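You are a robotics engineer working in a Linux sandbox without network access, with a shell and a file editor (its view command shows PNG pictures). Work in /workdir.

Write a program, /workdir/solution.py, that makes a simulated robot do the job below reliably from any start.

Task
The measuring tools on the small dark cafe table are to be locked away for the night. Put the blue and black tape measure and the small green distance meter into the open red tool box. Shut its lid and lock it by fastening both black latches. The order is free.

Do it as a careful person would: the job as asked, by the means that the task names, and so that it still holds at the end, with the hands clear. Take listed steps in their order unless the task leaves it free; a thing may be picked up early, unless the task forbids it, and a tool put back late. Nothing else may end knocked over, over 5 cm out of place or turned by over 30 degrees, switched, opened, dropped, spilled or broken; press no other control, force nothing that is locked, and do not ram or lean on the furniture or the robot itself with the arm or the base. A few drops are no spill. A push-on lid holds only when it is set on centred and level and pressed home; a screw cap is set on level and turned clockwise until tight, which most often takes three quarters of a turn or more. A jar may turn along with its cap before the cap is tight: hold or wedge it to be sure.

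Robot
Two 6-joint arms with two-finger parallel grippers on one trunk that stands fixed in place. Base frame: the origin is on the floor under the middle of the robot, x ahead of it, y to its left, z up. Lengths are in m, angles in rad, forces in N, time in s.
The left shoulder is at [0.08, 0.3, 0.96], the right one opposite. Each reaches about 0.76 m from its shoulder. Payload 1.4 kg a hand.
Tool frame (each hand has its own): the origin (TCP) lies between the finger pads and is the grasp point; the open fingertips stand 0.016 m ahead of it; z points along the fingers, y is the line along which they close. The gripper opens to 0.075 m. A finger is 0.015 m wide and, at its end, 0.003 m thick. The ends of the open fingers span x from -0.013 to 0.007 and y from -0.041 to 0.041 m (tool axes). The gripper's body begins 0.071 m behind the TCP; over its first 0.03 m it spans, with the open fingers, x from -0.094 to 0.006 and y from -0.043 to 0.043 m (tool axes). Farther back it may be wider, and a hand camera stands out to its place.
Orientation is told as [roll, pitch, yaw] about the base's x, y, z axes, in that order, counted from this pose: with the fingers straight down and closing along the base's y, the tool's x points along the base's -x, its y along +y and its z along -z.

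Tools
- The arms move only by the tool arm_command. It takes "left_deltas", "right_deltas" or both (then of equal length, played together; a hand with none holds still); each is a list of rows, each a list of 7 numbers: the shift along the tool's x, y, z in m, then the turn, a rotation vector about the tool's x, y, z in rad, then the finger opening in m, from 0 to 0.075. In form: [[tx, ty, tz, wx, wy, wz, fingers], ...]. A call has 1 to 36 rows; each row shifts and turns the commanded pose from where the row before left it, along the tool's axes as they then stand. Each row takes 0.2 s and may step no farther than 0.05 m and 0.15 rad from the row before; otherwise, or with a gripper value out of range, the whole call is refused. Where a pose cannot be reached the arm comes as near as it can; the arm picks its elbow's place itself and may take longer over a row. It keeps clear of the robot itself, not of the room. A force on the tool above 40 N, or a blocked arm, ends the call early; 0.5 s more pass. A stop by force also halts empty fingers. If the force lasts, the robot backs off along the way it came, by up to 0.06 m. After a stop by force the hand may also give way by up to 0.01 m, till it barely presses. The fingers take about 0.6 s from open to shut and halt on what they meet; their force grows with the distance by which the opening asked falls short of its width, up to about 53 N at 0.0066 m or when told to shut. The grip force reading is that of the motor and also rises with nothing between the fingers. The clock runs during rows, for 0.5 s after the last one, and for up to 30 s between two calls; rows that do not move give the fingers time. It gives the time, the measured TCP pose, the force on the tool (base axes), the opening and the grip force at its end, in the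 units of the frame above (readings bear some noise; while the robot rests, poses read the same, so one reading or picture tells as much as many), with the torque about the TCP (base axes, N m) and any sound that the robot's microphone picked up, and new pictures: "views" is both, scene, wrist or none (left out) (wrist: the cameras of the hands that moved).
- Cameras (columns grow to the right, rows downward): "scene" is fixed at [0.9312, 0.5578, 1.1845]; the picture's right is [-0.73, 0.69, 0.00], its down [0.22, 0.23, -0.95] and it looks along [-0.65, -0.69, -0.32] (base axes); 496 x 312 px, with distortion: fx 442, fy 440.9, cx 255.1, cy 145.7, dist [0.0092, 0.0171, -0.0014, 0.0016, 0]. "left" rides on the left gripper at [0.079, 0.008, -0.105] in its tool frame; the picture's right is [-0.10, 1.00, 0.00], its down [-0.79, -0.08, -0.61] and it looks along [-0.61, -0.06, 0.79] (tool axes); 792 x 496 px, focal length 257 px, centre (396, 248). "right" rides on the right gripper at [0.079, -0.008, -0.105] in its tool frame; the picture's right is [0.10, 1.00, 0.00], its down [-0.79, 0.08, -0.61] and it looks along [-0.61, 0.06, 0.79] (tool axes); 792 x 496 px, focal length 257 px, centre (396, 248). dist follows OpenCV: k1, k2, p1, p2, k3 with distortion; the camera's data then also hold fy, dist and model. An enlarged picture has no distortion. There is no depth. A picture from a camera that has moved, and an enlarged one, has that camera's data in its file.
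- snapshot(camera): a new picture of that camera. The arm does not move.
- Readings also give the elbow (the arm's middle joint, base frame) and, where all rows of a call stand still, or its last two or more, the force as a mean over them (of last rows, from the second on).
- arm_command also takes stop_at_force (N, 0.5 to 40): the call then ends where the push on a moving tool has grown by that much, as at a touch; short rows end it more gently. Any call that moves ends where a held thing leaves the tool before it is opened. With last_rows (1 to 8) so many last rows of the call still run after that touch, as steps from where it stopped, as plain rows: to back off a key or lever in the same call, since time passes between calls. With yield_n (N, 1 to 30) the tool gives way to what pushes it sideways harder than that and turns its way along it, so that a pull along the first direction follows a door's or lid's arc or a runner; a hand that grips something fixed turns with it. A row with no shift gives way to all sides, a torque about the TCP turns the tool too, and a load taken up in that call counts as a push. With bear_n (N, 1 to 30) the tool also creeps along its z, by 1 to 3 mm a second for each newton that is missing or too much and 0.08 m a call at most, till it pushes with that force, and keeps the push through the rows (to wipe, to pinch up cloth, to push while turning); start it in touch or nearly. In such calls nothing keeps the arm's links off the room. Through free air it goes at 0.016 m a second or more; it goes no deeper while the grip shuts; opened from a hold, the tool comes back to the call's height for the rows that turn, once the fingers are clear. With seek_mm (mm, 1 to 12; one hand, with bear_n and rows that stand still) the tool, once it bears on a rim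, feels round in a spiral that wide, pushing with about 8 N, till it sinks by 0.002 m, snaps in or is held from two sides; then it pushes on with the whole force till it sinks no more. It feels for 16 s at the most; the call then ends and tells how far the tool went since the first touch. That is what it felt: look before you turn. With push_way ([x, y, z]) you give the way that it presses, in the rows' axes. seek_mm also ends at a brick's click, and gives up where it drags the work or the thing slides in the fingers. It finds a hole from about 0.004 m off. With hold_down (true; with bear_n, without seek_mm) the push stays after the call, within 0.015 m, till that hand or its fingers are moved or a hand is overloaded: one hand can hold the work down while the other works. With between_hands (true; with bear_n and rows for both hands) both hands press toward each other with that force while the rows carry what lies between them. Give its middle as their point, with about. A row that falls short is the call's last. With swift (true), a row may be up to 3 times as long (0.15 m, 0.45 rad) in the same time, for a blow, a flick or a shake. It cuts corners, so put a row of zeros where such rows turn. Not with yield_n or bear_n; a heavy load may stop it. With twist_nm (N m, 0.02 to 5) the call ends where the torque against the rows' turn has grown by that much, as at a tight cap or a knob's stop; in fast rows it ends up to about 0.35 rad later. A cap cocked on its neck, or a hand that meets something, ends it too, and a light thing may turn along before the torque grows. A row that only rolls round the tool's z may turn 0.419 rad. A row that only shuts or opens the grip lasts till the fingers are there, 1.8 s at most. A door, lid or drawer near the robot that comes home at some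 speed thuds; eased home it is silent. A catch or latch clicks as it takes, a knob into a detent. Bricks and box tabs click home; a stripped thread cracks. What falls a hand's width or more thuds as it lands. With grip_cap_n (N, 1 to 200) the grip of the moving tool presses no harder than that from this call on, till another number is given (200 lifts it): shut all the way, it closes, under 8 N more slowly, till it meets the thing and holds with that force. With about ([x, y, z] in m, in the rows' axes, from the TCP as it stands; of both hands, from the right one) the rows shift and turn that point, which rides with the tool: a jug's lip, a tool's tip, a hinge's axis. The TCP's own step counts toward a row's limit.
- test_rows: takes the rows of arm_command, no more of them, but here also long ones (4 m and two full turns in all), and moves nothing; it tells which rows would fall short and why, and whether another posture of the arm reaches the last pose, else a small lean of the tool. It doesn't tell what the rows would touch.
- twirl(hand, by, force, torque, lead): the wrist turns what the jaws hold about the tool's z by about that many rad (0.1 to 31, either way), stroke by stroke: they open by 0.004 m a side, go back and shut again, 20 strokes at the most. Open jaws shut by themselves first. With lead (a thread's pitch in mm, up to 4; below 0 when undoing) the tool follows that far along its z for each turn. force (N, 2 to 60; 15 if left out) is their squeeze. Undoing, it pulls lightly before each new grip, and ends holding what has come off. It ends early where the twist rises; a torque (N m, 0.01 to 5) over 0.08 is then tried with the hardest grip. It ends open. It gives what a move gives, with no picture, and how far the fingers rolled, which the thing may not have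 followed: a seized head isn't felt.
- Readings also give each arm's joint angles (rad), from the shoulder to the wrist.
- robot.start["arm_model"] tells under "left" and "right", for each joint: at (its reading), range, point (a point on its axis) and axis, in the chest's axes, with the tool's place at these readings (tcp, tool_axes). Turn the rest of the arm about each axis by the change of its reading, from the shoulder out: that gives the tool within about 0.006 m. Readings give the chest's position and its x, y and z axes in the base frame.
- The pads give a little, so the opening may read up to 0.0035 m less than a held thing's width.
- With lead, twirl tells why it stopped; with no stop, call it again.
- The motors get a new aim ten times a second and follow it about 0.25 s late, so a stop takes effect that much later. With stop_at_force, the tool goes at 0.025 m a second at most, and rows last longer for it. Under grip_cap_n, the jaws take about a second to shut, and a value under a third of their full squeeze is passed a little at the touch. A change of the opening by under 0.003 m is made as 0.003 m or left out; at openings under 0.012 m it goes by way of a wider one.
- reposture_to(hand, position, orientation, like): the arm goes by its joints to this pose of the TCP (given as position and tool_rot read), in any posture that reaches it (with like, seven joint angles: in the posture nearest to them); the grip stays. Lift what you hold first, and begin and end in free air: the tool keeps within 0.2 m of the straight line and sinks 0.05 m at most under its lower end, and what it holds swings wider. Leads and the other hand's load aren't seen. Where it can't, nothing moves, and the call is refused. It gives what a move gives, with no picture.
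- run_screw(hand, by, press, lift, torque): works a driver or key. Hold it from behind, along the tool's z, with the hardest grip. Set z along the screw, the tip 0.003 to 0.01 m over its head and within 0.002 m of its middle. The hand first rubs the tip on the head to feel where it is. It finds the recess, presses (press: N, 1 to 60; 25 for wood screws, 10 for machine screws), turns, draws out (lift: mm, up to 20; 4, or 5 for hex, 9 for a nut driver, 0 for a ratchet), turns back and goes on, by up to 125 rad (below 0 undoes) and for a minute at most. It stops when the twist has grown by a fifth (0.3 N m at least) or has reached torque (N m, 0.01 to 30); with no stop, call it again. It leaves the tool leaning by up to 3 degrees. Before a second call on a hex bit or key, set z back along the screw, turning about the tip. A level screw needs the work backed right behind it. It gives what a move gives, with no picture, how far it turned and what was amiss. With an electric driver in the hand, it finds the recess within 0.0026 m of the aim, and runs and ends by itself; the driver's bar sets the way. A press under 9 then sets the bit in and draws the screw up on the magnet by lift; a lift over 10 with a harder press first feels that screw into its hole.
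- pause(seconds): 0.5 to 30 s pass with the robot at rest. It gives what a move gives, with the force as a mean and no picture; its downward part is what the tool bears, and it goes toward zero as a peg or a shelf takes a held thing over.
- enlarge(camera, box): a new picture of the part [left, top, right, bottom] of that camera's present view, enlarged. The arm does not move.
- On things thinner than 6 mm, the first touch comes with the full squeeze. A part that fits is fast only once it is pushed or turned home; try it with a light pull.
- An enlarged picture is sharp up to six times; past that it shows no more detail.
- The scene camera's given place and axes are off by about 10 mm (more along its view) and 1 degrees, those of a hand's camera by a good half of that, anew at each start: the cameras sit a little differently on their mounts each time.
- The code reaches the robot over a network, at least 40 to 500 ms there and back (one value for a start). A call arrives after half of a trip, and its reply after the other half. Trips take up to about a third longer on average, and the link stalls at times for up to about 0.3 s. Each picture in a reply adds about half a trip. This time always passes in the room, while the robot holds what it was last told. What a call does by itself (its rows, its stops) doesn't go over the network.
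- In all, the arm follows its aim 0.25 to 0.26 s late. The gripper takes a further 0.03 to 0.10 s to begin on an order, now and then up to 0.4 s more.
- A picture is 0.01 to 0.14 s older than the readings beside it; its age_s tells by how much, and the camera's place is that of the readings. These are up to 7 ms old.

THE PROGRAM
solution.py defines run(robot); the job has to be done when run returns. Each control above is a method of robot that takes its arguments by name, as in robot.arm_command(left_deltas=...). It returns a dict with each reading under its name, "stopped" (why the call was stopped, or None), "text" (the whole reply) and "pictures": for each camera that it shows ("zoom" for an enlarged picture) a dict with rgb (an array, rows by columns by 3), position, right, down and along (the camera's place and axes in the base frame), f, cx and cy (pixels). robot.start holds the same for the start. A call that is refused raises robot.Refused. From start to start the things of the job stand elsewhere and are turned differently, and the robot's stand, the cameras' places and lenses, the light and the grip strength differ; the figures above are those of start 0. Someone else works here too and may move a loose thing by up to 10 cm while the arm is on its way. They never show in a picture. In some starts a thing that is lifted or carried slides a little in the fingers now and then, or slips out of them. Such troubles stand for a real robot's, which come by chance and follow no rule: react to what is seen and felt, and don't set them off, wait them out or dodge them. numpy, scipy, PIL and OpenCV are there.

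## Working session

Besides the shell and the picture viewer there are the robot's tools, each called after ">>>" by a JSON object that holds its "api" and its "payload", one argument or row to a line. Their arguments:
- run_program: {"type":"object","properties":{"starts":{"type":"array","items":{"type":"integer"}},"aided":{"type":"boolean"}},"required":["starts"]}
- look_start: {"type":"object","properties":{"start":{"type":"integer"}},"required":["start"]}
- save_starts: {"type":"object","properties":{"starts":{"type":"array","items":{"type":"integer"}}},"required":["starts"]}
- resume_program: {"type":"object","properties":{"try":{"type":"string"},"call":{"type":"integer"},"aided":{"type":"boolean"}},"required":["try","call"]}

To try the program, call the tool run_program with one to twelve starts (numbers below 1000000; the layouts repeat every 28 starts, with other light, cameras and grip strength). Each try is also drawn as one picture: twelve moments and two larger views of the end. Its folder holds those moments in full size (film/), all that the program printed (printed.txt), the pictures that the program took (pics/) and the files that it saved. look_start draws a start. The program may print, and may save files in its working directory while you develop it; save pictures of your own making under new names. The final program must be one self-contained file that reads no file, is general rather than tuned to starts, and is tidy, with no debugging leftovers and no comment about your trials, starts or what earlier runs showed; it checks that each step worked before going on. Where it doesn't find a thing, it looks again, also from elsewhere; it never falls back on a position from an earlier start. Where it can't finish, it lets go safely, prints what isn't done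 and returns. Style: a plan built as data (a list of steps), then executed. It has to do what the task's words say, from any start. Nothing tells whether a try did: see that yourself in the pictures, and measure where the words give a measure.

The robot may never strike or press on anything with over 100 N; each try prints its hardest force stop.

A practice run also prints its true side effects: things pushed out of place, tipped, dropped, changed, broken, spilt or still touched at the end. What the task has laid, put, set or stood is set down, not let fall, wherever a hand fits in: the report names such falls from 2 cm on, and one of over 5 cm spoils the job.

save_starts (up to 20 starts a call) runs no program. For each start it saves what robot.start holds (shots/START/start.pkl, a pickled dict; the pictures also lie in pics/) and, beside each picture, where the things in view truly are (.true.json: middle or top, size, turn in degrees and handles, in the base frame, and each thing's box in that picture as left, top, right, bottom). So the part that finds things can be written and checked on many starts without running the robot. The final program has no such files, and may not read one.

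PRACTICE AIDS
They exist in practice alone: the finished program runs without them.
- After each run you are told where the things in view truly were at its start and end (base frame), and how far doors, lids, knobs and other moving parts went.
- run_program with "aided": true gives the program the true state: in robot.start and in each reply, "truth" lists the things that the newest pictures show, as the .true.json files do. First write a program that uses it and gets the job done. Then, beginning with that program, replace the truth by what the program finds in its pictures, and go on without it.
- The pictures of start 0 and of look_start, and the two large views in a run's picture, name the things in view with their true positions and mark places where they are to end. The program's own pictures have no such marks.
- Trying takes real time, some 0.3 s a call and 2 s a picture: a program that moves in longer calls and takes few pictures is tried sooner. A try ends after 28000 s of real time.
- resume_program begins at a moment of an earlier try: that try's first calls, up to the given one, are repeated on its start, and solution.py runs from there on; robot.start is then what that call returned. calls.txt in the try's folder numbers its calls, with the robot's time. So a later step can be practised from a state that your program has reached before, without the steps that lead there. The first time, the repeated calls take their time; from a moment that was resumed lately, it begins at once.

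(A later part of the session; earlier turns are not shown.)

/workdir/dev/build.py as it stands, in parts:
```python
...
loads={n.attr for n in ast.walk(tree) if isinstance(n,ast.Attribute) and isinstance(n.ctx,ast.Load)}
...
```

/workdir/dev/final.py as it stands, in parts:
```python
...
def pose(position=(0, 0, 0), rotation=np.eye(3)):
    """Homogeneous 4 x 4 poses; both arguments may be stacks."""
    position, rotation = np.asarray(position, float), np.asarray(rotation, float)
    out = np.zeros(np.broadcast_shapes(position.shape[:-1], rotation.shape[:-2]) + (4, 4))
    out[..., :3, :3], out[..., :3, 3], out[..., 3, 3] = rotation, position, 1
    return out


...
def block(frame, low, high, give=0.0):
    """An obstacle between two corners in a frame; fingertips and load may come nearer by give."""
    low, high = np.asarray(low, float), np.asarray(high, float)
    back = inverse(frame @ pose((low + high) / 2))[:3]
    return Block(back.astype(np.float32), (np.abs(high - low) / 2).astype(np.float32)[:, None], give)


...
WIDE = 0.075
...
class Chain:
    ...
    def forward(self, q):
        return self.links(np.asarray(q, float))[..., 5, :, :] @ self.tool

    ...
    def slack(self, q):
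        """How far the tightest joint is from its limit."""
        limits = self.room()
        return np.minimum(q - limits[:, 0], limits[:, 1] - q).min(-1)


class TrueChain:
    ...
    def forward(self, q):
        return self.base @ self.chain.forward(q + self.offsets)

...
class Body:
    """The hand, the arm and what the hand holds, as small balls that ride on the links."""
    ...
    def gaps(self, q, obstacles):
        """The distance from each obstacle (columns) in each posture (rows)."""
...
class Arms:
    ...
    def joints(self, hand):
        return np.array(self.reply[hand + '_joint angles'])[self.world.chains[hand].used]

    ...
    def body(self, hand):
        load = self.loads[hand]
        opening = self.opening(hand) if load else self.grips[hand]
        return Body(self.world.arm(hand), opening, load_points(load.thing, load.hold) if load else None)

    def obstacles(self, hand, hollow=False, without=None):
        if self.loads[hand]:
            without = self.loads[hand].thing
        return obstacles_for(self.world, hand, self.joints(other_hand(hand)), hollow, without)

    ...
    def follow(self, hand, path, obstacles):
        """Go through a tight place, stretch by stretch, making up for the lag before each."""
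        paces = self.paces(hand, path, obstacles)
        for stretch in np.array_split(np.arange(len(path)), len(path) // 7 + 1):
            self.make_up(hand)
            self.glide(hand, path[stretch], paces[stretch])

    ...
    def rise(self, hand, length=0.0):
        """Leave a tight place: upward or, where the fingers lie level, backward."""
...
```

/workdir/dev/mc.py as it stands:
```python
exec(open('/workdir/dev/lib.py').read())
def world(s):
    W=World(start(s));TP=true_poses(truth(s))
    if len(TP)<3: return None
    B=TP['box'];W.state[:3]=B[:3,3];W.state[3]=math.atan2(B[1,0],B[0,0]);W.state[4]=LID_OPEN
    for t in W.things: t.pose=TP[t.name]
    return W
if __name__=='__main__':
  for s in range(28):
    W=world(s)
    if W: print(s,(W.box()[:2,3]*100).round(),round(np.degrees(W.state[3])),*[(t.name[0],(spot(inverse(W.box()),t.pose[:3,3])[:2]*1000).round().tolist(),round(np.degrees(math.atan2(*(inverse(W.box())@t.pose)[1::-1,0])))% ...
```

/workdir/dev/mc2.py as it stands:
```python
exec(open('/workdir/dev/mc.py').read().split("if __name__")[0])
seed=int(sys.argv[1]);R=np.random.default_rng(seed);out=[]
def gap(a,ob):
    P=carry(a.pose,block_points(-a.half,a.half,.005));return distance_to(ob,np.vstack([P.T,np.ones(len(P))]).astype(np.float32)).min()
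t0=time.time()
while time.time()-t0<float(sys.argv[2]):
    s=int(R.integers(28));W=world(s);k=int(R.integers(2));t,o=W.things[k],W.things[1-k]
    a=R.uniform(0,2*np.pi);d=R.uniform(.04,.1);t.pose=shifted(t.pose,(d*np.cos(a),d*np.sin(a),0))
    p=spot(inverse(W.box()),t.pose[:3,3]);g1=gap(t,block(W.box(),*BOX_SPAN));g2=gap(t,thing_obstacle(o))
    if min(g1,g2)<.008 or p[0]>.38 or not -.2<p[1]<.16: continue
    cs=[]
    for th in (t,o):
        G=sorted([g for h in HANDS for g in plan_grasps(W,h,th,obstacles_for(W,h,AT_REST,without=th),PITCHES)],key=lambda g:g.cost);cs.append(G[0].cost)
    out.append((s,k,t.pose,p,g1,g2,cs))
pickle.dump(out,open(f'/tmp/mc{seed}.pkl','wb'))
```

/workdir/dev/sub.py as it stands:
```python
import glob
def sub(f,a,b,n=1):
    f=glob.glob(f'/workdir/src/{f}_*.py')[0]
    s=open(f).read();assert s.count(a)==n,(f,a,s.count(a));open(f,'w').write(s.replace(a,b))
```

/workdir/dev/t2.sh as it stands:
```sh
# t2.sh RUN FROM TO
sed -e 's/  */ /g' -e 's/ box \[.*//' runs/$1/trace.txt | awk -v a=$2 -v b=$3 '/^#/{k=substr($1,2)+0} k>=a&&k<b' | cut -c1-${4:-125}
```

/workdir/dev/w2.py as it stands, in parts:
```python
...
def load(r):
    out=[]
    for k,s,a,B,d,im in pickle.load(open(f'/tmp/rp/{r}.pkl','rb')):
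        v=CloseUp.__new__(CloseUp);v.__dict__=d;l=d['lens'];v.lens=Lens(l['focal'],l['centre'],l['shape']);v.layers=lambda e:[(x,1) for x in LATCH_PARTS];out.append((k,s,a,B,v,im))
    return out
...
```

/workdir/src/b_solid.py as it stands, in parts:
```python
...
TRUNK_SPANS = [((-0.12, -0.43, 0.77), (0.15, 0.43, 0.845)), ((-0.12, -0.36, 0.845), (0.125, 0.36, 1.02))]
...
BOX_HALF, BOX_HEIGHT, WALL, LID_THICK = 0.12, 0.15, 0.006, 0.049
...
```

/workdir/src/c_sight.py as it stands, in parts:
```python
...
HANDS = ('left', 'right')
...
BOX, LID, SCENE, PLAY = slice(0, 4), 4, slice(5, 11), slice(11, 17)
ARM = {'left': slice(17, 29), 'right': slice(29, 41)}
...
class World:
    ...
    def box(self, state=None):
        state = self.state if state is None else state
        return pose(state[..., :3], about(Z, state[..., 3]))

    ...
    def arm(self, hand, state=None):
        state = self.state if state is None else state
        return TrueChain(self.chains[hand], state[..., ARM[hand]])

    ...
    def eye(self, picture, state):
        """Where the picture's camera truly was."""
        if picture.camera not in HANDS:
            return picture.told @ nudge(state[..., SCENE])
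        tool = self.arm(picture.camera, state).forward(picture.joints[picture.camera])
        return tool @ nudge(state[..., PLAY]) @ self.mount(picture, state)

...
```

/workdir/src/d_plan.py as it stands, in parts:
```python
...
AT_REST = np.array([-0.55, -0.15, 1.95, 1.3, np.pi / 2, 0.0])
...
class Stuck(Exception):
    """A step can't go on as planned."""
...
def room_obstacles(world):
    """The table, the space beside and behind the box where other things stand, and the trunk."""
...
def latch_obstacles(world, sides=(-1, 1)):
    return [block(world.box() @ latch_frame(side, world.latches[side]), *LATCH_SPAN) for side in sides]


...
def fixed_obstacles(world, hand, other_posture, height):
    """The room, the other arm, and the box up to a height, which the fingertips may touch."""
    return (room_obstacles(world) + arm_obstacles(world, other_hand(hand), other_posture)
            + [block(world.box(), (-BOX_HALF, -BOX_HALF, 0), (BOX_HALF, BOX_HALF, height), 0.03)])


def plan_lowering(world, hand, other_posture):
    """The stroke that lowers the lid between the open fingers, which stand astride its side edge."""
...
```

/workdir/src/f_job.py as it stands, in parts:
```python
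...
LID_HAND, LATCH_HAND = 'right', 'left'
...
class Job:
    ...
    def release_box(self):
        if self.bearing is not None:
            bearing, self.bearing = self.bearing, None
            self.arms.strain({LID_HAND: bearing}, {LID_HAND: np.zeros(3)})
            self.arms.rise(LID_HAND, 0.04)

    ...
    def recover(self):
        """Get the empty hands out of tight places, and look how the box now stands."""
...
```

View /workdir/dev/m.png

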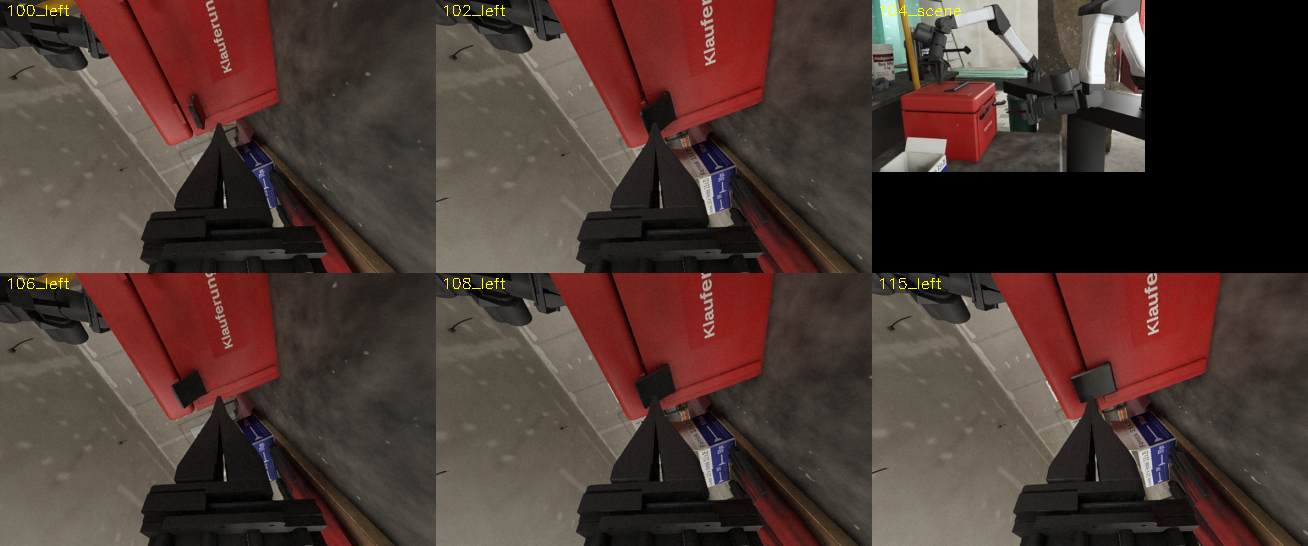

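```bash
cd /workdir/dev && python3 - <<'EOF'
from sub import sub
sub('d','''    """A step can't go on as planned."""
''','''    """A step can't go on as planned."""


class OutOfReach(Stuck):
    """An arm has fallen short of its way."""
''')
sub('d','''            *(block(np.eye(4), *span) for span in TRUNK_SPANS)]''','''            *(block(np.eye(4), np.subtract(low, TRUNK_BERTH), np.add(high, TRUNK_BERTH)) for low, high in TRUNK_SPANS)]''')
sub('d','OPEN_AIR = 0.04\n','OPEN_AIR, TRUNK_BERTH = 0.04, 0.01\n')
sub('d','''    """Postures that lead from a tight place along a way, dodging, till the hand is in the clear."""
    path, drift = [np.array(q)], np.zeros(6)
    usual = np.repeat([0.003, 0.03], 3)
    for step in range(int(length / 0.01) + 8):
        here = body.arm.forward(path[-1])
        if step * 0.01 >= length and body.gaps(path[-1], obstacles).min() > clear:
            break
''','''    """Postures that lead from a tight place along a way, dodging, till the hand is clear or as clear as it gets."""
    path, drift, least = [np.array(q)], np.zeros(6), math.ceil(length / 0.01 - 1e-6)
    usual = np.repeat([0.003, 0.03], 3)
    for step in range(least + 8):
        here = body.arm.forward(path[-1])
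        if step >= least and body.gaps(path[-1], obstacles).min() > clear:
            break
''')
sub('d','''        path.append(ahead)
    return np.array(path)
''','''        path.append(ahead)
    least = min(least, len(path) - 1)
    return np.array(path[:least + 1 + np.argmax(body.gaps(path[least:], obstacles).min(1))])
''')
sub('e','''        """Go through aims, with one hand or both, by a pace a row; tell why it ended early, if it did."""''',
'''        """Go through aims, with one hand or both, by a pace a row; give the trouble that ended it early."""''')
sub('e','''            stop = self.reply['stopped'] or ('out of reach' if 'out of reach' in self.reply['text'] else None)
''','''            stop = self.stop_of(' and '.join(aims))
''')
sub('e','''    def lost_load(self):
        """Take note of a thing that has left the fingers, and tell of it."""''','''    def stop_of(self, hands):
        if self.reply['stopped']:
            return Stuck(f'the {hands} arm stopped: {self.reply["stopped"]}')
        if 'out of reach' in self.reply['text']:
            return OutOfReach(f'the {hands} arm fell short')
        return None

    def lost_load(self):
        """Take note of a thing that has left the fingers, and tell of it."""''')
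sub('e',"return f'the {load.thing.name} slipped out'","return Stuck(f'the {load.thing.name} slipped out')")
sub('e','''raise Stuck(f'the {hand} arm stopped: {stop}')''','raise stop',2)
sub('e',"if stop != 'out of reach':","if not isinstance(stop, OutOfReach):")
sub('e','''        if len(path) > 1:
            self.follow(hand, path[1:], obstacles)
''','''        try:
            if len(path) > 1:
                self.follow(hand, path[1:], obstacles)
        except OutOfReach:
            if self.body(hand).gaps(self.joints(hand), self.obstacles(hand)).min() < 0:
                raise
''')
sub('f','''    def recover(self):
        """Get the empty hands out of tight places, and look how the box now stands."""
        if not self.box_found:
            return
        for hand in HANDS:
            if not self.arms.loads[hand] and (hand != LID_HAND or self.bearing is None):
                with suppress(*self.troubles):
                    self.arms.rise(hand)
''','''    def recover(self, afresh):
        """Get the empty hands out of tight places or, to begin afresh, all the way back; look at the box."""
        if not self.box_found:
            return
        for hand in (LATCH_HAND, LID_HAND):
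            with suppress(*self.troubles):
                if afresh and hand == LID_HAND:
                    self.release_box()
                if not self.arms.loads[hand] and (hand != LID_HAND or self.bearing is None):
                    (self.arms.rest if afresh else self.arms.rise)(hand)
''')
sub('g','''    for k, step in enumerate(steps):
        for _ in range(step.tries):''','''    for k, step in enumerate(steps):
        troubles = 0
        for _ in range(step.tries):''')
sub('g','''                job.recover()''','''                troubles += 1
                job.recover(afresh=troubles % 2 == 0)''')
sub('g',"lambda: job.lid_seen_shut, 4)","lambda: job.lid_seen_shut, 6)")
sub('g',"partial(job.is_fastened, side), 4)","partial(job.is_fastened, side), 6)")
EOF
python3 build.py; export OMP_NUM_THREADS=1 OPENBLAS_NUM_THREADS=1; (python3 mc2.py 1 60 & python3 mc2.py 2 60; wait); python3 - <<'EOF'
import pickle,numpy as np
np.set_printoptions(precision=2,suppress=True)
O=[o for s in(1,2) for o in pickle.load(open(f'/tmp/mc{s}.pkl','rb'))]
c=np.array([o[6] for o in O]);print(len(O),[(th,float((c[:,0]>th).mean().round(3))) for th in(.6,1,1.6,2,2.5,3.5)])
for o in sorted(O,key=lambda o:-o[6][0])[:6]: print(o[0],'td'[o[1]],(o[3][:2]*1000).round(),round(o[4]*1000),round(o[5]*1000),np.array(o[6]))
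EOF
cat > /tmp/q.py <<'EOF'
exec(open('/workdir/dev/mc.py').read().split("if __name__")[0])
W=world(0)
for h in HANDS:
    B=Body(W.arm(h),WIDE);print(B.gaps(AT_REST,room_obstacles(W)))
EOF
python3 /tmp/q.py
```

```text
2110 lines
once: ['run', 'numpy']
attrs never read: set()
unused in paint_balls {'canvas'}
unused in wish {'q'}
unused in wish {'q'}
no docstring: ['cost']
936 [(0.6, 0.096), (1, 0.038), (1.6, 0.018), (2, 0.01), (2.5, 0.003), (3.5, 0.001)]
24 t [323. 143.] 178 91 [4.8  0.04]
13 t [170. -51.] 12 34 [2.68 0.11]
3 d [212. 110.] 29 64 [2.57 0.07]
13 t [174. -56.] 15 30 [2.47 0.11]
3 d [329. 132.] 148 96 [2.46 0.07]
20 d [177. -87.] 8 43 [2.37 0.03]
[[0.25 0.21 0.39 0.76 0.12 0.04]]
[[0.25 0.69 0.61 0.04 0.12 0.04]]
```

```bash
cd /workdir && cp dev/solution_dev.py solution.py && cat solution.py
```

```text
exec(open('/workdir/dev/lib.py').read());exec(open('/workdir/dev/wrap.py').read())
main=run;DROPS=0
def run(robot): logged_run(robot,main)
```

>>> {"api": "run_program", "payload": {
  "starts": [1003,59,62,64,68,79,80,87,90,96],
  "aided": true
}}

```text
start 1003: the program ran to its end; ended at 233 s after 112 calls; force stops 0; side effects: none; picture: runs/024_start1003/film.png
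truly, at the start (base frame, m): tape measure middle [0.285, -0.016, 0.768], turned -67.0 degrees; laser distance meter middle [0.4, 0.095, 0.749], turned -98.0 degrees; red tool box lid middle [0.58, -0.198, 1.009], turned to 78.0 degrees (shut 0.0, open 100.0); red tool box first latch middle [0.442, 0.042, 0.863], turned to 80.0 degrees (shut 0.0, open 80.0); red tool box second latch middle [0.34, -0.06, 0.863], turned to 80.0 degrees (shut 0.0, open 80.0); work glove middle [0.579, 0.265, 0.764]; measure key middle [0.385, 0.097, 0.768], slid to -0.0 (shut 0.0, open 0.004); red tool box middle [0.495, -0.113, 0.81], turned -135.0 degrees; work glove middle [0.657, 0.344, 0.764]; chipboard offcut middle [0.697, 0.244, 0.743], turned 137.0 degrees; open screw box middle [0.68, 0.128, 0.809], turned 135.0 degrees; open screw box middle [0.784, 0.207, 0.804], turned -130.0 degrees
truly, at the end (base frame, m): tape measure middle [0.538, -0.087, 0.774], turned -43.0 degrees; laser distance meter middle [0.491, -0.167, 0.755], turned -136.0 degrees; red tool box lid middle [0.496, -0.115, 0.911], turned to -0.0 degrees (shut 0.0, open 100.0); red tool box first latch middle [0.454, 0.026, 0.885], turned to 0.0 degrees (shut 0.0, open 80.0); red tool box second latch middle [0.354, -0.077, 0.885], turned to 0.1 degrees (shut 0.0, open 80.0); black flask middle [0.472, -0.745, 1.015], turned 135.0 degrees; red tool box middle [0.496, -0.115, 0.81], turned -134.0 degrees; work glove middle [0.579, 0.265, 0.764]
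truly, parts that move: red tool box lid turns from 0 (shut) to 100 (open) degrees: 78 at the start, -0 to 78 on the way, -0 at the end; red tool box first latch turns from 0 (shut) to 80 (open) degrees: 80 at the start, -0 to 80 on the way, 0 at the end; red tool box second latch turns from 0 (shut) to 80 (open) degrees: 80 at the start, 0.1 to 80 on the way, 0.1 at the end; measure key slides from 0 (shut) to 4 (open) mm: -0 at the start, -0 to -0 on the way, -0 at the end
Both tools are in the box, its lid is shut and both latches are fastened.

start 59: the program ran to its end; ended at 275 s after 114 calls; force stops 0; side effects: none; picture: runs/024_start59/film.png
truly, at the start (base frame, m): tape measure middle [0.343, 0.064, 0.768], turned 92.0 degrees; laser distance meter middle [0.26, 0.006, 0.749], turned 61.0 degrees; red tool box lid middle [0.58, -0.198, 1.009], turned to 78.0 degrees (shut 0.0, open 100.0); red tool box first latch middle [0.442, 0.042, 0.863], turned to 80.0 degrees (shut 0.0, open 80.0); red tool box second latch middle [0.34, -0.06, 0.863], turned to 80.0 degrees (shut 0.0, open 80.0); work glove middle [0.579, 0.265, 0.764]; red tool box middle [0.495, -0.113, 0.81], turned -135.0 degrees; work glove middle [0.657, 0.344, 0.764]; measure key middle [0.273, -0.002, 0.768], slid to -0.0 (shut 0.0, open 0.004); chipboard offcut middle [0.697, 0.244, 0.743], turned 137.0 degrees; open screw box middle [0.68, 0.128, 0.809], turned 135.0 degrees; open screw box middle [0.784, 0.207, 0.804], turned -130.0 degrees
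truly, at the end (base frame, m): tape measure middle [0.551, -0.102, 0.774], turned 139.0 degrees; red tool box lid middle [0.496, -0.115, 0.911], turned to -0.0 degrees (shut 0.0, open 100.0); red tool box first latch middle [0.454, 0.026, 0.885], turned to 0.0 degrees (shut 0.0, open 80.0); red tool box second latch middle [0.354, -0.077, 0.885], turned to 0.0 degrees (shut 0.0, open 80.0); black flask middle [0.472, -0.745, 1.015], turned 135.0 degrees; red tool box middle [0.496, -0.115, 0.81], turned -134.0 degrees
truly, parts that move: red tool box lid turns from 0 (shut) to 100 (open) degrees: 78 at the start, -0 to 78 on the way, -0 at the end; red tool box first latch turns from 0 (shut) to 80 (open) degrees: 80 at the start, 0 to 80 on the way, 0 at the end; red tool box second latch turns from 0 (shut) to 80 (open) degrees: 80 at the start, -0 to 80 on the way, 0 at the end; measure key slides from 0 (shut) to 4 (open) mm: -0 at the start, -0 to -0 on the way, -0 at the end
Both tools are in the box, its lid is shut and both latches are fastened.

start 62: the program ran to its end; ended at 243 s after 118 calls; force stops 0; side effects: none; picture: runs/024_start62/film.png
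truly, at the start (base frame, m): tape measure middle [0.345, 0.036, 0.768], turned 120.0 degrees; laser distance meter middle [0.301, 0.152, 0.749], turned -16.0 degrees; red tool box lid middle [0.58, -0.198, 1.009], turned to 78.0 degrees (shut 0.0, open 100.0); red tool box first latch middle [0.442, 0.042, 0.863], turned to 80.0 degrees (shut 0.0, open 80.0); red tool box second latch middle [0.34, -0.06, 0.863], turned to 80.0 degrees (shut 0.0, open 80.0); work glove middle [0.579, 0.265, 0.764]; measure key middle [0.296, 0.138, 0.768], slid to -0.0 (shut 0.0, open 0.004); red tool box middle [0.495, -0.113, 0.81], turned -135.0 degrees; work glove middle [0.657, 0.344, 0.764]; chipboard offcut middle [0.697, 0.244, 0.743], turned 137.0 degrees; open screw box middle [0.68, 0.128, 0.809], turned 135.0 degrees; open screw box middle [0.784, 0.207, 0.804], turned -130.0 degrees
truly, at the end (base frame, m): tape measure middle [0.501, -0.054, 0.774], turned -97.0 degrees; laser distance meter middle [0.549, -0.124, 0.755], turned 110.0 degrees; red tool box lid middle [0.496, -0.115, 0.911], turned to -0.0 degrees (shut 0.0, open 100.0); red tool box first latch middle [0.454, 0.026, 0.885], turned to 0.0 degrees (shut 0.0, open 80.0); red tool box second latch middle [0.354, -0.077, 0.885], turned to 0.0 degrees (shut 0.0, open 80.0); black flask middle [0.472, -0.745, 1.015], turned 135.0 degrees; red tool box middle [0.496, -0.115, 0.81], turned -134.0 degrees; work glove middle [0.579, 0.265, 0.764]
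truly, parts that move: red tool box lid turns from 0 (shut) to 100 (open) degrees: 78 at the start, -0 to 78 on the way, -0 at the end; red tool box first latch turns from 0 (shut) to 80 (open) degrees: 80 at the start, -0 to 80 on the way, 0 at the end; red tool box second latch turns from 0 (shut) to 80 (open) degrees: 80 at the start, -0 to 80 on the way, 0 at the end; measure key slides from 0 (shut) to 4 (open) mm: -0 at the start, -0 to -0 on the way, -0 at the end
Both tools are in the box, its lid is shut and both latches are fastened.

start 64: the program ran to its end; ended at 282 s after 116 calls; force stops 0; side effects: none; picture: runs/024_start64/film.png
truly, at the start (base frame, m): tape measure middle [0.338, 0.038, 0.768], turned -159.0 degrees; laser distance meter middle [0.301, 0.132, 0.749], turned -19.0 degrees; red tool box lid middle [0.58, -0.127, 1.009], turned to 78.0 degrees (shut 0.0, open 100.0); red tool box first latch middle [0.442, 0.113, 0.863], turned to 80.0 degrees (shut 0.0, open 80.0); red tool box second latch middle [0.34, 0.011, 0.863], turned to 80.0 degrees (shut 0.0, open 80.0); work glove middle [0.579, 0.335, 0.764]; measure key middle [0.296, 0.117, 0.768], slid to -0.0 (shut 0.0, open 0.004); red tool box middle [0.495, -0.042, 0.81], turned -135.0 degrees; work glove middle [0.657, 0.415, 0.764]; open screw box middle [0.68, 0.199, 0.809], turned 135.0 degrees; chipboard offcut middle [0.697, 0.315, 0.743], turned 137.0 degrees; masking tape roll middle [0.771, -0.361, 0.924], turned 135.0 degrees; open screw box middle [0.784, 0.277, 0.804], turned -130.0 degrees; crumpled cloth middle [0.688, -0.559, 0.902], turned 165.0 degrees; black flask middle [0.472, -0.674, 1.015], turned 135.0 degrees
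truly, at the end (base frame, m): red tool box lid middle [0.495, -0.042, 0.911], turned to -0.0 degrees (shut 0.0, open 100.0); red tool box first latch middle [0.455, 0.099, 0.885], turned to 0.0 degrees (shut 0.0, open 80.0); red tool box second latch middle [0.353, -0.002, 0.885], turned to 0.0 degrees (shut 0.0, open 80.0); black flask middle [0.472, -0.674, 1.015], turned 135.0 degrees; work glove middle [0.579, 0.335, 0.764]
truly, parts that move: red tool box lid turns from 0 (shut) to 100 (open) degrees: 78 at the start, -0 to 78 on the way, -0 at the end; red tool box first latch turns from 0 (shut) to 80 (open) degrees: 80 at the start, -0 to 80 on the way, 0 at the end; red tool box second latch turns from 0 (shut) to 80 (open) degrees: 80 at the start, -0 to 80 on the way, 0 at the end; measure key slides from 0 (shut) to 4 (open) mm: -0 at the start, -0 to -0 on the way, -0 at the end
Both tools are in the box, its lid is shut and both latches are fastened.

start 68: the program ran to its end; ended at 255 s after 110 calls; force stops 0; side effects: none; picture: runs/024_start68/film.png
truly, at the start (base frame, m): tape measure middle [0.372, 0.067, 0.768], turned -116.0 degrees; laser distance meter middle [0.34, 0.177, 0.749], turned 161.0 degrees; red tool box lid middle [0.58, -0.198, 1.009], turned to 78.0 degrees (shut 0.0, open 100.0); red tool box first latch middle [0.442, 0.042, 0.863], turned to 80.0 degrees (shut 0.0, open 80.0); red tool box second latch middle [0.34, -0.06, 0.863], turned to 80.0 degrees (shut 0.0, open 80.0); measure key middle [0.345, 0.192, 0.768], slid to -0.0 (shut 0.0, open 0.004); work glove middle [0.579, 0.265, 0.764]; red tool box middle [0.495, -0.113, 0.81], turned -135.0 degrees; work glove middle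 [0.657, 0.344, 0.764]; chipboard offcut middle [0.697, 0.244, 0.743], turned 137.0 degrees; open screw box middle [0.68, 0.128, 0.809], turned 135.0 degrees; open screw box middle [0.784, 0.207, 0.804], turned -130.0 degrees
truly, at the end (base frame, m): tape measure middle [0.516, -0.05, 0.774], turned 47.0 degrees; laser distance meter middle [0.492, -0.161, 0.755], turned 164.0 degrees; red tool box lid middle [0.495, -0.113, 0.911], turned to -0.0 degrees (shut 0.0, open 100.0); red tool box first latch middle [0.455, 0.029, 0.885], turned to 0.0 degrees (shut 0.0, open 80.0); red tool box second latch middle [0.353, -0.073, 0.885], turned to 0.0 degrees (shut 0.0, open 80.0); black flask middle [0.472, -0.745, 1.015], turned 135.0 degrees; work glove middle [0.579, 0.265, 0.764]; red tool box middle [0.495, -0.113, 0.81], turned -135.0 degrees
truly, parts that move: red tool box lid turns from 0 (shut) to 100 (open) degrees: 78 at the start, -0 to 78 on the way, -0 at the end; red tool box first latch turns from 0 (shut) to 80 (open) degrees: 80 at the start, 0 to 80 on the way, 0 at the end; red tool box second latch turns from 0 (shut) to 80 (open) degrees: 80 at the start, 0 to 80 on the way, 0 at the end; measure key slides from 0 (shut) to 4 (open) mm: -0 at the start, -0 to -0 on the way, -0 at the end
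Both tools are in the box, its lid is shut and both latches are fastened.

start 79: the program ran to its end; ended at 303 s after 129 calls; force stops 0; side effects: none; picture: runs/024_start79/film.png
truly, at the start (base frame, m): tape measure middle [0.285, -0.016, 0.768], turned -67.0 degrees; laser distance meter middle [0.4, 0.095, 0.749], turned -98.0 degrees; red tool box lid middle [0.58, -0.198, 1.009], turned to 78.0 degrees (shut 0.0, open 100.0); red tool box first latch middle [0.442, 0.042, 0.863], turned to 80.0 degrees (shut 0.0, open 80.0); red tool box second latch middle [0.34, -0.06, 0.863], turned to 80.0 degrees (shut 0.0, open 80.0); work glove middle [0.579, 0.265, 0.764]; measure key middle [0.385, 0.097, 0.768], slid to -0.0 (shut 0.0, open 0.004); red tool box middle [0.495, -0.113, 0.81], turned -135.0 degrees; work glove middle [0.657, 0.344, 0.764]; chipboard offcut middle [0.697, 0.244, 0.743], turned 137.0 degrees; open screw box middle [0.68, 0.128, 0.809], turned 135.0 degrees; open screw box middle [0.784, 0.207, 0.804], turned -130.0 degrees
truly, at the end (base frame, m): tape measure middle [0.549, -0.096, 0.774], turned -42.0 degrees; laser distance meter middle [0.494, -0.162, 0.755], turned -135.0 degrees; red tool box lid middle [0.495, -0.113, 0.911], turned to -0.0 degrees (shut 0.0, open 100.0); red tool box first latch middle [0.455, 0.029, 0.885], turned to 0.0 degrees (shut 0.0, open 80.0); red tool box second latch middle [0.353, -0.073, 0.885], turned to 0.0 degrees (shut 0.0, open 80.0); black flask middle [0.472, -0.745, 1.015], turned 135.0 degrees; red tool box middle [0.495, -0.113, 0.81], turned -135.0 degrees
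truly, parts that move: red tool box lid turns from 0 (shut) to 100 (open) degrees: 78 at the start, -0 to 78 on the way, -0 at the end; red tool box first latch turns from 0 (shut) to 80 (open) degrees: 80 at the start, 0 to 80 on the way, 0 at the end; red tool box second latch turns from 0 (shut) to 80 (open) degrees: 80 at the start, -0 to 80 on the way, 0 at the end; measure key slides from 0 (shut) to 4 (open) mm: -0 at the start, -0 to -0 on the way, -0 at the end
put the distance meter into the box: the distance meter slipped out
Both tools are in the box, its lid is shut and both latches are fastened.

start 80: the program ran to its end; ended at 243 s after 109 calls; force stops 0; side effects: none; picture: runs/024_start80/film.png
truly, at the start (base frame, m): tape measure middle [0.262, 0.083, 0.768], turned 70.0 degrees; laser distance meter middle [0.298, 0.215, 0.749], turned -178.0 degrees; red tool box lid middle [0.58, -0.127, 1.009], turned to 78.0 degrees (shut 0.0, open 100.0); red tool box first latch middle [0.442, 0.113, 0.863], turned to 80.0 degrees (shut 0.0, open 80.0); red tool box second latch middle [0.34, 0.011, 0.863], turned to 80.0 degrees (shut 0.0, open 80.0); measure key middle [0.298, 0.23, 0.768], slid to -0.0 (shut 0.0, open 0.004); work glove middle [0.579, 0.335, 0.764]; red tool box middle [0.495, -0.042, 0.81], turned -135.0 degrees; work glove middle [0.657, 0.415, 0.764]; open screw box middle [0.68, 0.199, 0.809], turned 135.0 degrees; chipboard offcut middle [0.697, 0.315, 0.743], turned 137.0 degrees; crumpled cloth middle [0.688, -0.559, 0.902], turned 165.0 degrees; open screw box middle [0.784, 0.277, 0.804], turned -130.0 degrees; black flask middle [0.472, -0.674, 1.015], turned 135.0 degrees
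truly, at the end (base frame, m): tape measure middle [0.507, 0.017, 0.774], turned -115.0 degrees; laser distance meter middle [0.496, -0.095, 0.755], turned 169.0 degrees; red tool box lid middle [0.495, -0.042, 0.911], turned to -0.0 degrees (shut 0.0, open 100.0); red tool box first latch middle [0.455, 0.1, 0.885], turned to 0.0 degrees (shut 0.0, open 80.0); red tool box second latch middle [0.353, -0.002, 0.885], turned to 0.0 degrees (shut 0.0, open 80.0); black flask middle [0.472, -0.674, 1.015], turned 135.0 degrees; work glove middle [0.579, 0.335, 0.764]
truly, parts that move: red tool box lid turns from 0 (shut) to 100 (open) degrees: 78 at the start, -0 to 78 on the way, -0 at the end; red tool box first latch turns from 0 (shut) to 80 (open) degrees: 80 at the start, -0 to 80 on the way, 0 at the end; red tool box second latch turns from 0 (shut) to 80 (open) degrees: 80 at the start, -0 to 80 on the way, 0 at the end; measure key slides from 0 (shut) to 4 (open) mm: -0 at the start, -0 to -0 on the way, -0 at the end
Both tools are in the box, its lid is shut and both latches are fastened.

start 87: the program ran to its end; ended at 306 s after 114 calls; force stops 0; side effects: none; picture: runs/024_start87/film.png
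truly, at the start (base frame, m): tape measure middle [0.343, 0.064, 0.768], turned 92.0 degrees; laser distance meter middle [0.26, 0.006, 0.749], turned 61.0 degrees; red tool box lid middle [0.58, -0.198, 1.009], turned to 78.0 degrees (shut 0.0, open 100.0); red tool box first latch middle [0.442, 0.042, 0.863], turned to 80.0 degrees (shut 0.0, open 80.0); red tool box second latch middle [0.34, -0.06, 0.863], turned to 80.0 degrees (shut 0.0, open 80.0); work glove middle [0.579, 0.265, 0.764]; red tool box middle [0.495, -0.113, 0.81], turned -135.0 degrees; work glove middle [0.657, 0.344, 0.764]; measure key middle [0.273, -0.002, 0.768], slid to -0.0 (shut 0.0, open 0.004); chipboard offcut middle [0.697, 0.244, 0.743], turned 137.0 degrees; open screw box middle [0.68, 0.128, 0.809], turned 135.0 degrees; open screw box middle [0.784, 0.207, 0.804], turned -130.0 degrees
truly, at the end (base frame, m): tape measure middle [0.554, -0.107, 0.774], turned 138.0 degrees; red tool box lid middle [0.496, -0.115, 0.911], turned to -0.0 degrees (shut 0.0, open 100.0); red tool box first latch middle [0.454, 0.026, 0.885], turned to 0.0 degrees (shut 0.0, open 80.0); red tool box second latch middle [0.354, -0.078, 0.885], turned to 0.0 degrees (shut 0.0, open 80.0); black flask middle [0.472, -0.745, 1.015], turned 135.0 degrees; work glove middle [0.579, 0.265, 0.764]; red tool box middle [0.496, -0.115, 0.81], turned -134.0 degrees
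truly, parts that move: red tool box lid turns from 0 (shut) to 100 (open) degrees: 78 at the start, -0 to 78 on the way, -0 at the end; red tool box first latch turns from 0 (shut) to 80 (open) degrees: 80 at the start, 0 to 80 on the way, 0 at the end; red tool box second latch turns from 0 (shut) to 80 (open) degrees: 80 at the start, -0 to 80 on the way, 0 at the end; measure key slides from 0 (shut) to 4 (open) mm: -0 at the start, -0 to -0 on the way, -0 at the end
Both tools are in the box, its lid is shut and both latches are fastened.

start 90: the program ran to its end; ended at 230 s after 113 calls; force stops 0; side effects: none; picture: runs/024_start90/film.png
truly, at the start (base frame, m): tape measure middle [0.345, 0.036, 0.768], turned 120.0 degrees; laser distance meter middle [0.301, 0.152, 0.749], turned -16.0 degrees; red tool box lid middle [0.58, -0.198, 1.009], turned to 78.0 degrees (shut 0.0, open 100.0); red tool box first latch middle [0.442, 0.042, 0.863], turned to 80.0 degrees (shut 0.0, open 80.0); red tool box second latch middle [0.34, -0.06, 0.863], turned to 80.0 degrees (shut 0.0, open 80.0); work glove middle [0.579, 0.265, 0.764]; measure key middle [0.296, 0.138, 0.768], slid to -0.0 (shut 0.0, open 0.004); red tool box middle [0.495, -0.113, 0.81], turned -135.0 degrees; work glove middle [0.657, 0.344, 0.764]; chipboard offcut middle [0.697, 0.244, 0.743], turned 137.0 degrees; open screw box middle [0.68, 0.128, 0.809], turned 135.0 degrees; open screw box middle [0.784, 0.207, 0.804], turned -130.0 degrees
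truly, at the end (base frame, m): tape measure middle [0.49, -0.061, 0.774], turned -93.0 degrees; red tool box lid middle [0.495, -0.114, 0.911], turned to -0.0 degrees (shut 0.0, open 100.0); red tool box first latch middle [0.454, 0.027, 0.885], turned to 0.0 degrees (shut 0.0, open 80.0); red tool box second latch middle [0.353, -0.075, 0.885], turned to 0.0 degrees (shut 0.0, open 80.0); black flask middle [0.472, -0.745, 1.015], turned 135.0 degrees; red tool box middle [0.495, -0.114, 0.81], turned -135.0 degrees; work glove middle [0.579, 0.265, 0.764]
truly, parts that move: red tool box lid turns from 0 (shut) to 100 (open) degrees: 78 at the start, -0 to 78 on the way, -0 at the end; red tool box first latch turns from 0 (shut) to 80 (open) degrees: 80 at the start, -0 to 80 on the way, 0 at the end; red tool box second latch turns from 0 (shut) to 80 (open) degrees: 80 at the start, -0 to 80 on the way, 0 at the end; measure key slides from 0 (shut) to 4 (open) mm: -0 at the start, -0 to -0 on the way, -0 at the end
Both tools are in the box, its lid is shut and both latches are fastened.

start 96: the program ran to its end; ended at 251 s after 111 calls; force stops 0; side effects: none; picture: runs/024_start96/film.png
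truly, at the start (base frame, m): tape measure middle [0.372, 0.067, 0.768], turned -116.0 degrees; laser distance meter middle [0.34, 0.177, 0.749], turned 161.0 degrees; red tool box lid middle [0.58, -0.198, 1.009], turned to 78.0 degrees (shut 0.0, open 100.0); red tool box first latch middle [0.442, 0.042, 0.863], turned to 80.0 degrees (shut 0.0, open 80.0); red tool box second latch middle [0.34, -0.06, 0.863], turned to 80.0 degrees (shut 0.0, open 80.0); measure key middle [0.345, 0.192, 0.768], slid to -0.0 (shut 0.0, open 0.004); work glove middle [0.579, 0.265, 0.764]; red tool box middle [0.495, -0.113, 0.81], turned -135.0 degrees; work glove middle [0.657, 0.344, 0.764]; chipboard offcut middle [0.697, 0.244, 0.743], turned 137.0 degrees; open screw box middle [0.68, 0.128, 0.809], turned 135.0 degrees; open screw box middle [0.784, 0.207, 0.804], turned -130.0 degrees
truly, at the end (base frame, m): tape measure middle [0.483, -0.185, 0.774], turned -106.0 degrees; red tool box lid middle [0.495, -0.113, 0.911], turned to -0.0 degrees (shut 0.0, open 100.0); red tool box first latch middle [0.455, 0.029, 0.885], turned to 0.0 degrees (shut 0.0, open 80.0); red tool box second latch middle [0.353, -0.073, 0.885], turned to 0.0 degrees (shut 0.0, open 80.0); black flask middle [0.472, -0.745, 1.015], turned 135.0 degrees; work glove middle [0.579, 0.265, 0.764]; red tool box middle [0.495, -0.113, 0.81], turned -135.0 degrees
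truly, parts that move: red tool box lid turns from 0 (shut) to 100 (open) degrees: 78 at the start, -0 to 78 on the way, -0 at the end; red tool box first latch turns from 0 (shut) to 80 (open) degrees: 80 at the start, -0 to 80 on the way, 0 at the end; red tool box second latch turns from 0 (shut) to 80 (open) degrees: 80 at the start, -0 to 80 on the way, 0 at the end; measure key slides from 0 (shut) to 4 (open) mm: -0 at the start, -0 to -0 on the way, -0 at the end
Both tools are in the box, its lid is shut and both latches are fastened.
```

```bash
cd /workdir && python3 dev/sm.py 024 6 | cut -c1-175; sed -e 's/  */ /g' runs/024_start59/trace.txt | grep -n "shut_lid\|hold_box" | cut -c1-150 | head -24
```

```text
024_start59 calls 114 cpu 40 lllrrr tr0.43r tr0.50r sh1.48 tr1.10r pa0.46 | latch 10.7/12.2 -2.7/0.1 1.9/0.1 -5.0/0.1 -5.3/0.0 2.0/0.0 | maxe 8.0
024_start62 calls 118 cpu 39 lllrrRr tr0.32l sh1.03 tr0.65r tr0.57r pa0.45 | latch -1.2/0.1 -1.7/0.0 1.8/0.0 -2.1/0.1 -3.7/0.0 1.9/0.0 | maxe 12.0
024_start64 calls 116 cpu 42 lllrrr tr0.31l sh1.43 tr1.10l pa0.31 | latch -2.7/0.1 -3.0/0.0 1.5/0.0 4.0/0.1 4.9/0.0 1.6/0.0 | maxe 12.0
024_start68 calls 110 cpu 33 lllrrr tr0.33l sh0.94 tr0.56l pa0.46 | latch 18.4/14.0 -2.6/0.1 2.0/0.1 15.3/12.3 4.2/0.1 1.8/0.1 | maxe 12.0
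024_start79 calls 129 cpu 45 lllrrrrrr tr0.55r tr0.66r sh0.86 tr0.58r tr0.64r sh0.87 tr0.55r pa0.33 | latch 20.0/17.7 -0.6/0.1 2.0/0.1 5.5/0.1 5.2/0.0 1.5/0.0 | maxe 10.0
     #24 MOVED laser distance meter [-11. 1. 0.] 1
     #25 t65 r n4 F[-0.5 -1.5 0.3] o0.0 stopped in row 4 (right hand): the held thing left the tool; the commanded pose is now the measured one stopped in row 4 (right hand): 
     #25 PRINT put the distance meter into the box: the distance meter slipped out
     #28 discover d right True [ 0.91 3061.19] at [222. -72. 14.] up2 err [-1. -0. 0.] 0
024_start80 calls 109 cpu 37 lllrrr tr0.29l sh0.73 tr0.39l pa0.37 | latch -2.4/0.1 -2.8/0.0 2.2/0.0 4.3/0.1 5.0/0.0 1.8/0.0 | maxe 7.0
024_start87 calls 114 cpu 42 lllrrRr tr0.42r tr0.48r sh1.50 tr1.14r pa0.48 | latch 10.2/12.7 -3.6/0.1 1.9/0.1 -4.5/0.1 -2.1/0.0 1.9/0.0 | maxe 13.0
024_start90 calls 113 cpu 39 lllrrr tr0.32l sh0.93 tr0.60r tr0.58r pa0.59 | latch 20.5/15.5 1.9/0.0 2.3/0.0 15.4/13.5 5.7/0.0 1.7/0.0 | maxe 10.0
024_start96 calls 111 cpu 34 lllrrr tr0.52l sh0.89 tr0.62l pa0.56 | latch -1.7/0.1 -3.1/0.0 1.9/0.0 0.8/0.1 2.5/0.0 1.7/0.0 | maxe 10.0
024_start1003 calls 112 cpu 37 lllrrr tr0.52r tr0.61r sh0.90 tr0.55r pa0.30 | latch -1.8/0.1 -1.9/0.0 2.1/0.0 17.5/14.6 -5.1/0.1 1.8/0.1 | maxe 10.0
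     #75 t156 r n7 F[-1.4 1.6 0.7] o0.0749 right hand out of reach, approached as far as the arm can: row 5 (row 5: the arm can't take that pose from this posture; short by 0.
100:#67 t155 r n1 p[ 51.39 -15.82 92.66] F[-1.6 -0.7 -1.2] o0.0745 <shut_lid>
101:#68 t165 r n36 p[ 36.6 -26.24 98.01] F[-3.6 2.7 0. ] o0.0745 <shut_lid>
102:#69 t167 r n6 p[ 43.19 -33.13 105.95] F[0.4 0.8 0.3] o0.0745 <shut_lid>
103:#70 look right True [46. 0.83 0.07] box [ 484.97 -114.67 731.6 ] [135.31 78.05] <shut_lid/expect_no_change>
104:#71 t169 r n5 p[ 45.77 -30.47 106.06] F[-2.2 -0.8 -0.9] o0.0745 <shut_lid> e[-1 0 1] 1
105:#72 t171 r n6 p[ 48.75 -27.62 106.05] F[-3.8 0.4 -0.5] o0.0745 <shut_lid> e[1 0 0] 0
106:#73 t178 r n33 p[ 38.27 -16.66 93.37] F[0.4 0.1 0.3] o0.0748 <shut_lid> e[-1 0 -5] 1
107:#74 t183 r n20 p[ 33.71 -21.78 93.51] F[ 0.8 0.1 -2.3] o0.0745 heard: thud <shut_lid> e[ 3 -2 2] 1
108:#75 look right True [53. 0.91 1. ] box [ 483.9 -116.47 731.79] [135.61 0.33] <shut_lid>
109:#76 look scene True [142. 0.79 1.91] box [ 484.68 -115.41 732.27] [135.47 0.12] <shut_lid>
110:#77 t187 r n11 p[ 36.09 -27.16 91.53] F[-2.6 1.6 0.7] o0.0745 <fasten/hold_box> e[-1 2 -4] 1
111:#78 t190 r n9 p[ 37.65 -32.18 93.72] F[ 0.2 1.4 -2.3] o0.0745 <fasten/hold_box> e[0 1 5] 0
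112:#79 t191 r n1 p[ 37.58 -32.19 93.83] F[-0.7 1.8 -1.2] o0.0 <fasten/hold_box>
113:#80 t199 r n32 p[ 53.63 -18.2 100.78] F[-7.6 -0.8 -2.5] o0.0 <fasten/hold_box>
114:#81 t201 r n6 p[ 53.73 -18.7 95.86] F[ 5.5 -0.1 3. ] o0.0 <fasten/hold_box> e[ 0 -3 1] 0
115:#82 t203 r n7 p[ 53.69 -18.52 95.59] F[-0.7 -1.7 8. ] o0.0 <fasten/hold_box>
```

```bash
cd /workdir && sh dev/t2.sh 024_start1003 68 80 260 | grep -v "^ " ; cat > /tmp/q.py <<'EOF'
exec(open('/workdir/dev/mc.py').read().split("if __name__")[0])
ex=explore;last=[]
def explore(*a,**k):
    r=ex(*a,**k);last[:]=r;return r
seen=set()
for s in range(28):
    W=world(s);key=tuple((W.box()[:2,3]*100).round())
    if key in seen: continue
    seen.add(key)
    for t in W.things: t.pose=W.box()@pose((0,0,.03))
    h='right';st=plan_lowering(W,h,AT_REST);B=Body(W.arm(h),WIDE)
    Q=np.array([st(1.31,.075)]+[st(a) for a in np.linspace(1.31,.03,8)]+[st(.03,.035),st(.03,.07)])
    g=B.gaps(Q,fixed_obstacles(W,h,AT_REST,BOX_HEIGHT)+latch_obstacles(W))
    print(s,key,'cost %.2f'%last[0],last[1],'slack',(B.arm.slack(Q)).min().round(2),'q5',Q[:,4].min().round(2),'gaps',(g.min(0)*1000).round()[[1,2,4,5,9,10,11]],Q[-1])
EOF
python3 /tmp/q.py
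```

```text
#68 t139 r n5 p[ 46.44 -29.21 108.04] F[-3.4 1.2 -1.7] o0.0749 <shut_lid> e[1 0 1] 0
#69 t141 r n6 p[ 49.03 -26.21 108.01] F[-6. 1.3 -3.2] o0.0749 <shut_lid> e[-2 2 0] 0
#70 t148 r n36 p[ 36.83 -14.84 94.05] F[-2.7 0.4 2.1] o0.075 <shut_lid>
#71 t149 r n1 p[ 36.84 -14.85 94.05] F[-1.9 0.3 0.7] o0.075 <shut_lid> e[-2 0 -1] 1
#72 t154 r n19 p[ 32.28 -19.92 93.45] F[ 2.2 1. -3.5] o0.0749 heard: thud <shut_lid> e[ 2 -1 2] 1
#73 look right True [73. 0.85 0.91]
#74 look scene True [76. 1. 1.74]
#75 t156 r n7 p[ 32.17 -22.67 90.21] F[-1.4 1.6 0.7] o0.0749 right hand out of reach, approached as far as the arm can: row 5 (row 5: the arm can't take that pose from this posture; short by 0.007 m and 0.035 rad) <fasten/hold_box>
#76 t157 r n1 p[ 32.2 -22.75 90.29] F[-1.4 2.6 2. ] o0.0 <fasten/hold_box>
#77 t162 r n17 p[ 53.64 -18.57 99.77] F[-4.3 0.3 -1.2] o0.0 <fasten/hold_box>
#78 t164 r n6 p[ 53.56 -18.34 95.07] F[ 6.8 -0.3 3.2] o0.0 <fasten/hold_box> e[1 2 1] 0
#79 t166 r n7 p[ 53.52 -18.31 94.83] F[ 2.6 -2. 10.5] o0.0 <fasten/hold_box>
0 (np.float64(53.0), np.float64(-8.0)) cost -0.02 [ 0.59  0.19  0.17 -0.15  0.51 -0.03] slack 0.14 q5 0.28 gaps [373. 316.  95.  15.  25. 163.  49.] [-0.02  0.04  2.84 -0.77  0.3  -1.92]
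2 (np.float64(60.0), np.float64(-8.0)) cost -0.50 [ 0.89  0.21  0.14 -0.07  0.31 -0.1 ] slack 0.25 q5 0.42 gaps [373. 322.  96.  30.  29. 158.  31.] [ 0.14  0.27  2.8  -1.27  0.63 -1.66]
3 (np.float64(50.0), np.float64(-11.0)) cost 2.89 [ 0.74  0.17  0.08 -0.15  0.42 -0.06] slack 0.05 q5 0.12 gaps [376. 323.  70. -10.  25. 172.  66.] [-0.28  0.03  2.95 -0.79  0.12 -2.01]
5 (np.float64(57.0), np.float64(-11.0)) cost -0.34 [ 0.23  0.21  0.12 -0.12  0.48 -0.08] slack 0.21 q5 0.25 gaps [372. 321. 104.  23.  25. 157.  32.] [-0.1   0.18  2.82 -0.98  0.25 -1.85]
7 (np.float64(53.0), np.float64(-1.0)) cost -0.07 [ 0.86  0.19  0.13 -0.04  0.54 -0.02] slack 0.19 q5 0.53 gaps [373. 322.  83.  16.  23. 164.  52.] [ 0.27  0.28  2.86 -1.35  0.54 -1.7 ]
8 (np.float64(50.0), np.float64(-4.0)) cost 0.83 [ 0.28  0.17  0.17 -0.11  0.6   0.01] slack 0.08 q5 0.3 gaps [375. 317.  78.   8.  22. 169.  66.] [ 0.06  0.02  2.87 -0.76  0.3  -1.98]
9 (np.float64(57.0), np.float64(-4.0)) cost -0.37 [ 0.76  0.21  0.13 -0.1   0.49 -0.13] slack 0.23 q5 0.51 gaps [372. 320.  93.  25.  25. 157.  32.] [ 0.21  0.26  2.82 -1.27  0.52 -1.65]
```

```bash
cd /workdir/dev && python3 - <<'EOF'
from sub import sub
sub('d','(-1, 0.17, 0.05, -0.15, -0.6, -0.6), (1, 0.215','(-1, 0.11, 0.05, -0.15, -0.6, -0.6), (1, 0.215')
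EOF
sed -i 's/for s in range(28):/for s,dx in ((0,0),(3,0),(3,-.012),(8,0),(8,-.012),(5,0),(7,0)):/; s/if key in seen: continue/W.state[0]+=dx/; s/print(s,key,/print(s,dx,/' /tmp/q.py; python3 /tmp/q.py
```

```text
0 0 cost -0.02 [ 0.3   0.19  0.16 -0.15  0.52 -0.04] slack 0.15 q5 0.29 gaps [373. 316.  94.  15.  24. 162.  48.] [-0.02  0.06  2.84 -0.79  0.29 -1.91]
3 0 cost 1.16 [ 0.29  0.11  0.08 -0.15  0.31 -0.07] slack 0.09 q5 0.13 gaps [390. 324.  88.  14.  27. 200. 109.] [-0.38  0.17  2.82 -0.84  0.13 -1.97]
3 -0.012 cost 1.73 [ 0.4   0.11  0.08 -0.15  0.3  -0.06] slack 0.07 q5 0.12 gaps [390. 324.  82.   4.  27. 200. 108.] [-0.4   0.12  2.87 -0.82  0.12 -1.99]
8 0 cost 0.84 [ 0.48  0.17  0.17 -0.1   0.6  -0.02] slack 0.08 q5 0.29 gaps [375. 317.  78.   8.  22. 170.  67.] [ 0.06  0.03  2.88 -0.78  0.29 -1.98]
8 -0.012 cost 1.34 [ 0.89  0.13  0.12 -0.09  0.52 -0.13] slack 0.09 q5 0.21 gaps [384. 321.  90.  12.  23. 193. 107.] [-0.08  0.14  2.87 -0.94  0.21 -1.94]
5 0 cost -0.34 [ 0.42  0.21  0.12 -0.12  0.48 -0.09] slack 0.21 q5 0.24 gaps [372. 321. 104.  23.  25. 157.  32.] [-0.1   0.18  2.82 -0.99  0.24 -1.85]
7 0 cost -0.07 [ 0.94  0.19  0.13 -0.04  0.54 -0.03] slack 0.19 q5 0.54 gaps [373. 323.  83.  16.  23. 164.  52.] [ 0.27  0.28  2.86 -1.35  0.54 -1.7 ]
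```

```bash
cd /workdir/dev && python3 - <<'EOF'
from sub import sub
sub('d','np.full(len(x), BOX_HALF - 0.02 + out), np.zeros(len(x))]','np.full(len(x), BOX_HALF - 0.02 + out), 0.03 * (0.2 - reach)]')
EOF
cat > /tmp/q.py <<'EOF'
exec(open('/workdir/dev/mc.py').read().split("if __name__")[0])
ex=explore;last=[]
def explore(*a,**k):
    r=ex(*a,**k);last[:]=r;return r
R=np.random.default_rng(int(sys.argv[1]))
for s in ((0,2,3,5),(7,8,9))[int(sys.argv[1])]:
  o=[]
  for k in range(5):
    W=world(s);W.state[:4]+=R.choice([-1,1],4)*(.012,.012,.006,.02)
    for h in HANDS: W.state[ARM[h]]+=R.normal(0,1,12)*W.first_doubt[ARM[h]]*.7
    for t in W.things: t.pose=W.box()@pose((0,0,.03))
    c=[]
    def tr(f,*a):
        try: r=f(*a)
        except Stuck: r=None
        c.append(last[0]);return r
    tr(plan_lowering,W,'right',AT_REST);W.state[LID]=0
    b=tr(plan_bearing,W,'right',AT_REST)
    for side in(-1,1): tr(plan_latching,W,'left',b(0.),side);W.latches[side]=0
    o.append(c)
  print(s,'max',np.max(o,0),'min',np.min(o,0))
EOF
export OMP_NUM_THREADS=1 OPENBLAS_NUM_THREADS=1; (python3 /tmp/q.py 0 & python3 /tmp/q.py 1; wait)
```

```text
7 max [0.26 0.31 0.07 0.34] min [-0.1   0.25  0.05  0.18]
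8 max [1.54 0.25 0.09 0.54] min [0.23 0.19 0.08 0.42]
9 max [-0.28  0.41  0.05  0.14] min [-0.41  0.3   0.04  0.09]
0 max [0.02 0.33 0.07 0.35] min [-0.22  0.25  0.06  0.17]
2 max [-0.42  0.58  0.06  0.11] min [-0.53  0.36  0.03  0.06]
3 max [2.19 0.27 0.1  0.53] min [0.84 0.18 0.08 0.34]
5 max [-0.18  0.45  0.07  0.16] min [-0.35  0.29  0.06  0.1 ]
```

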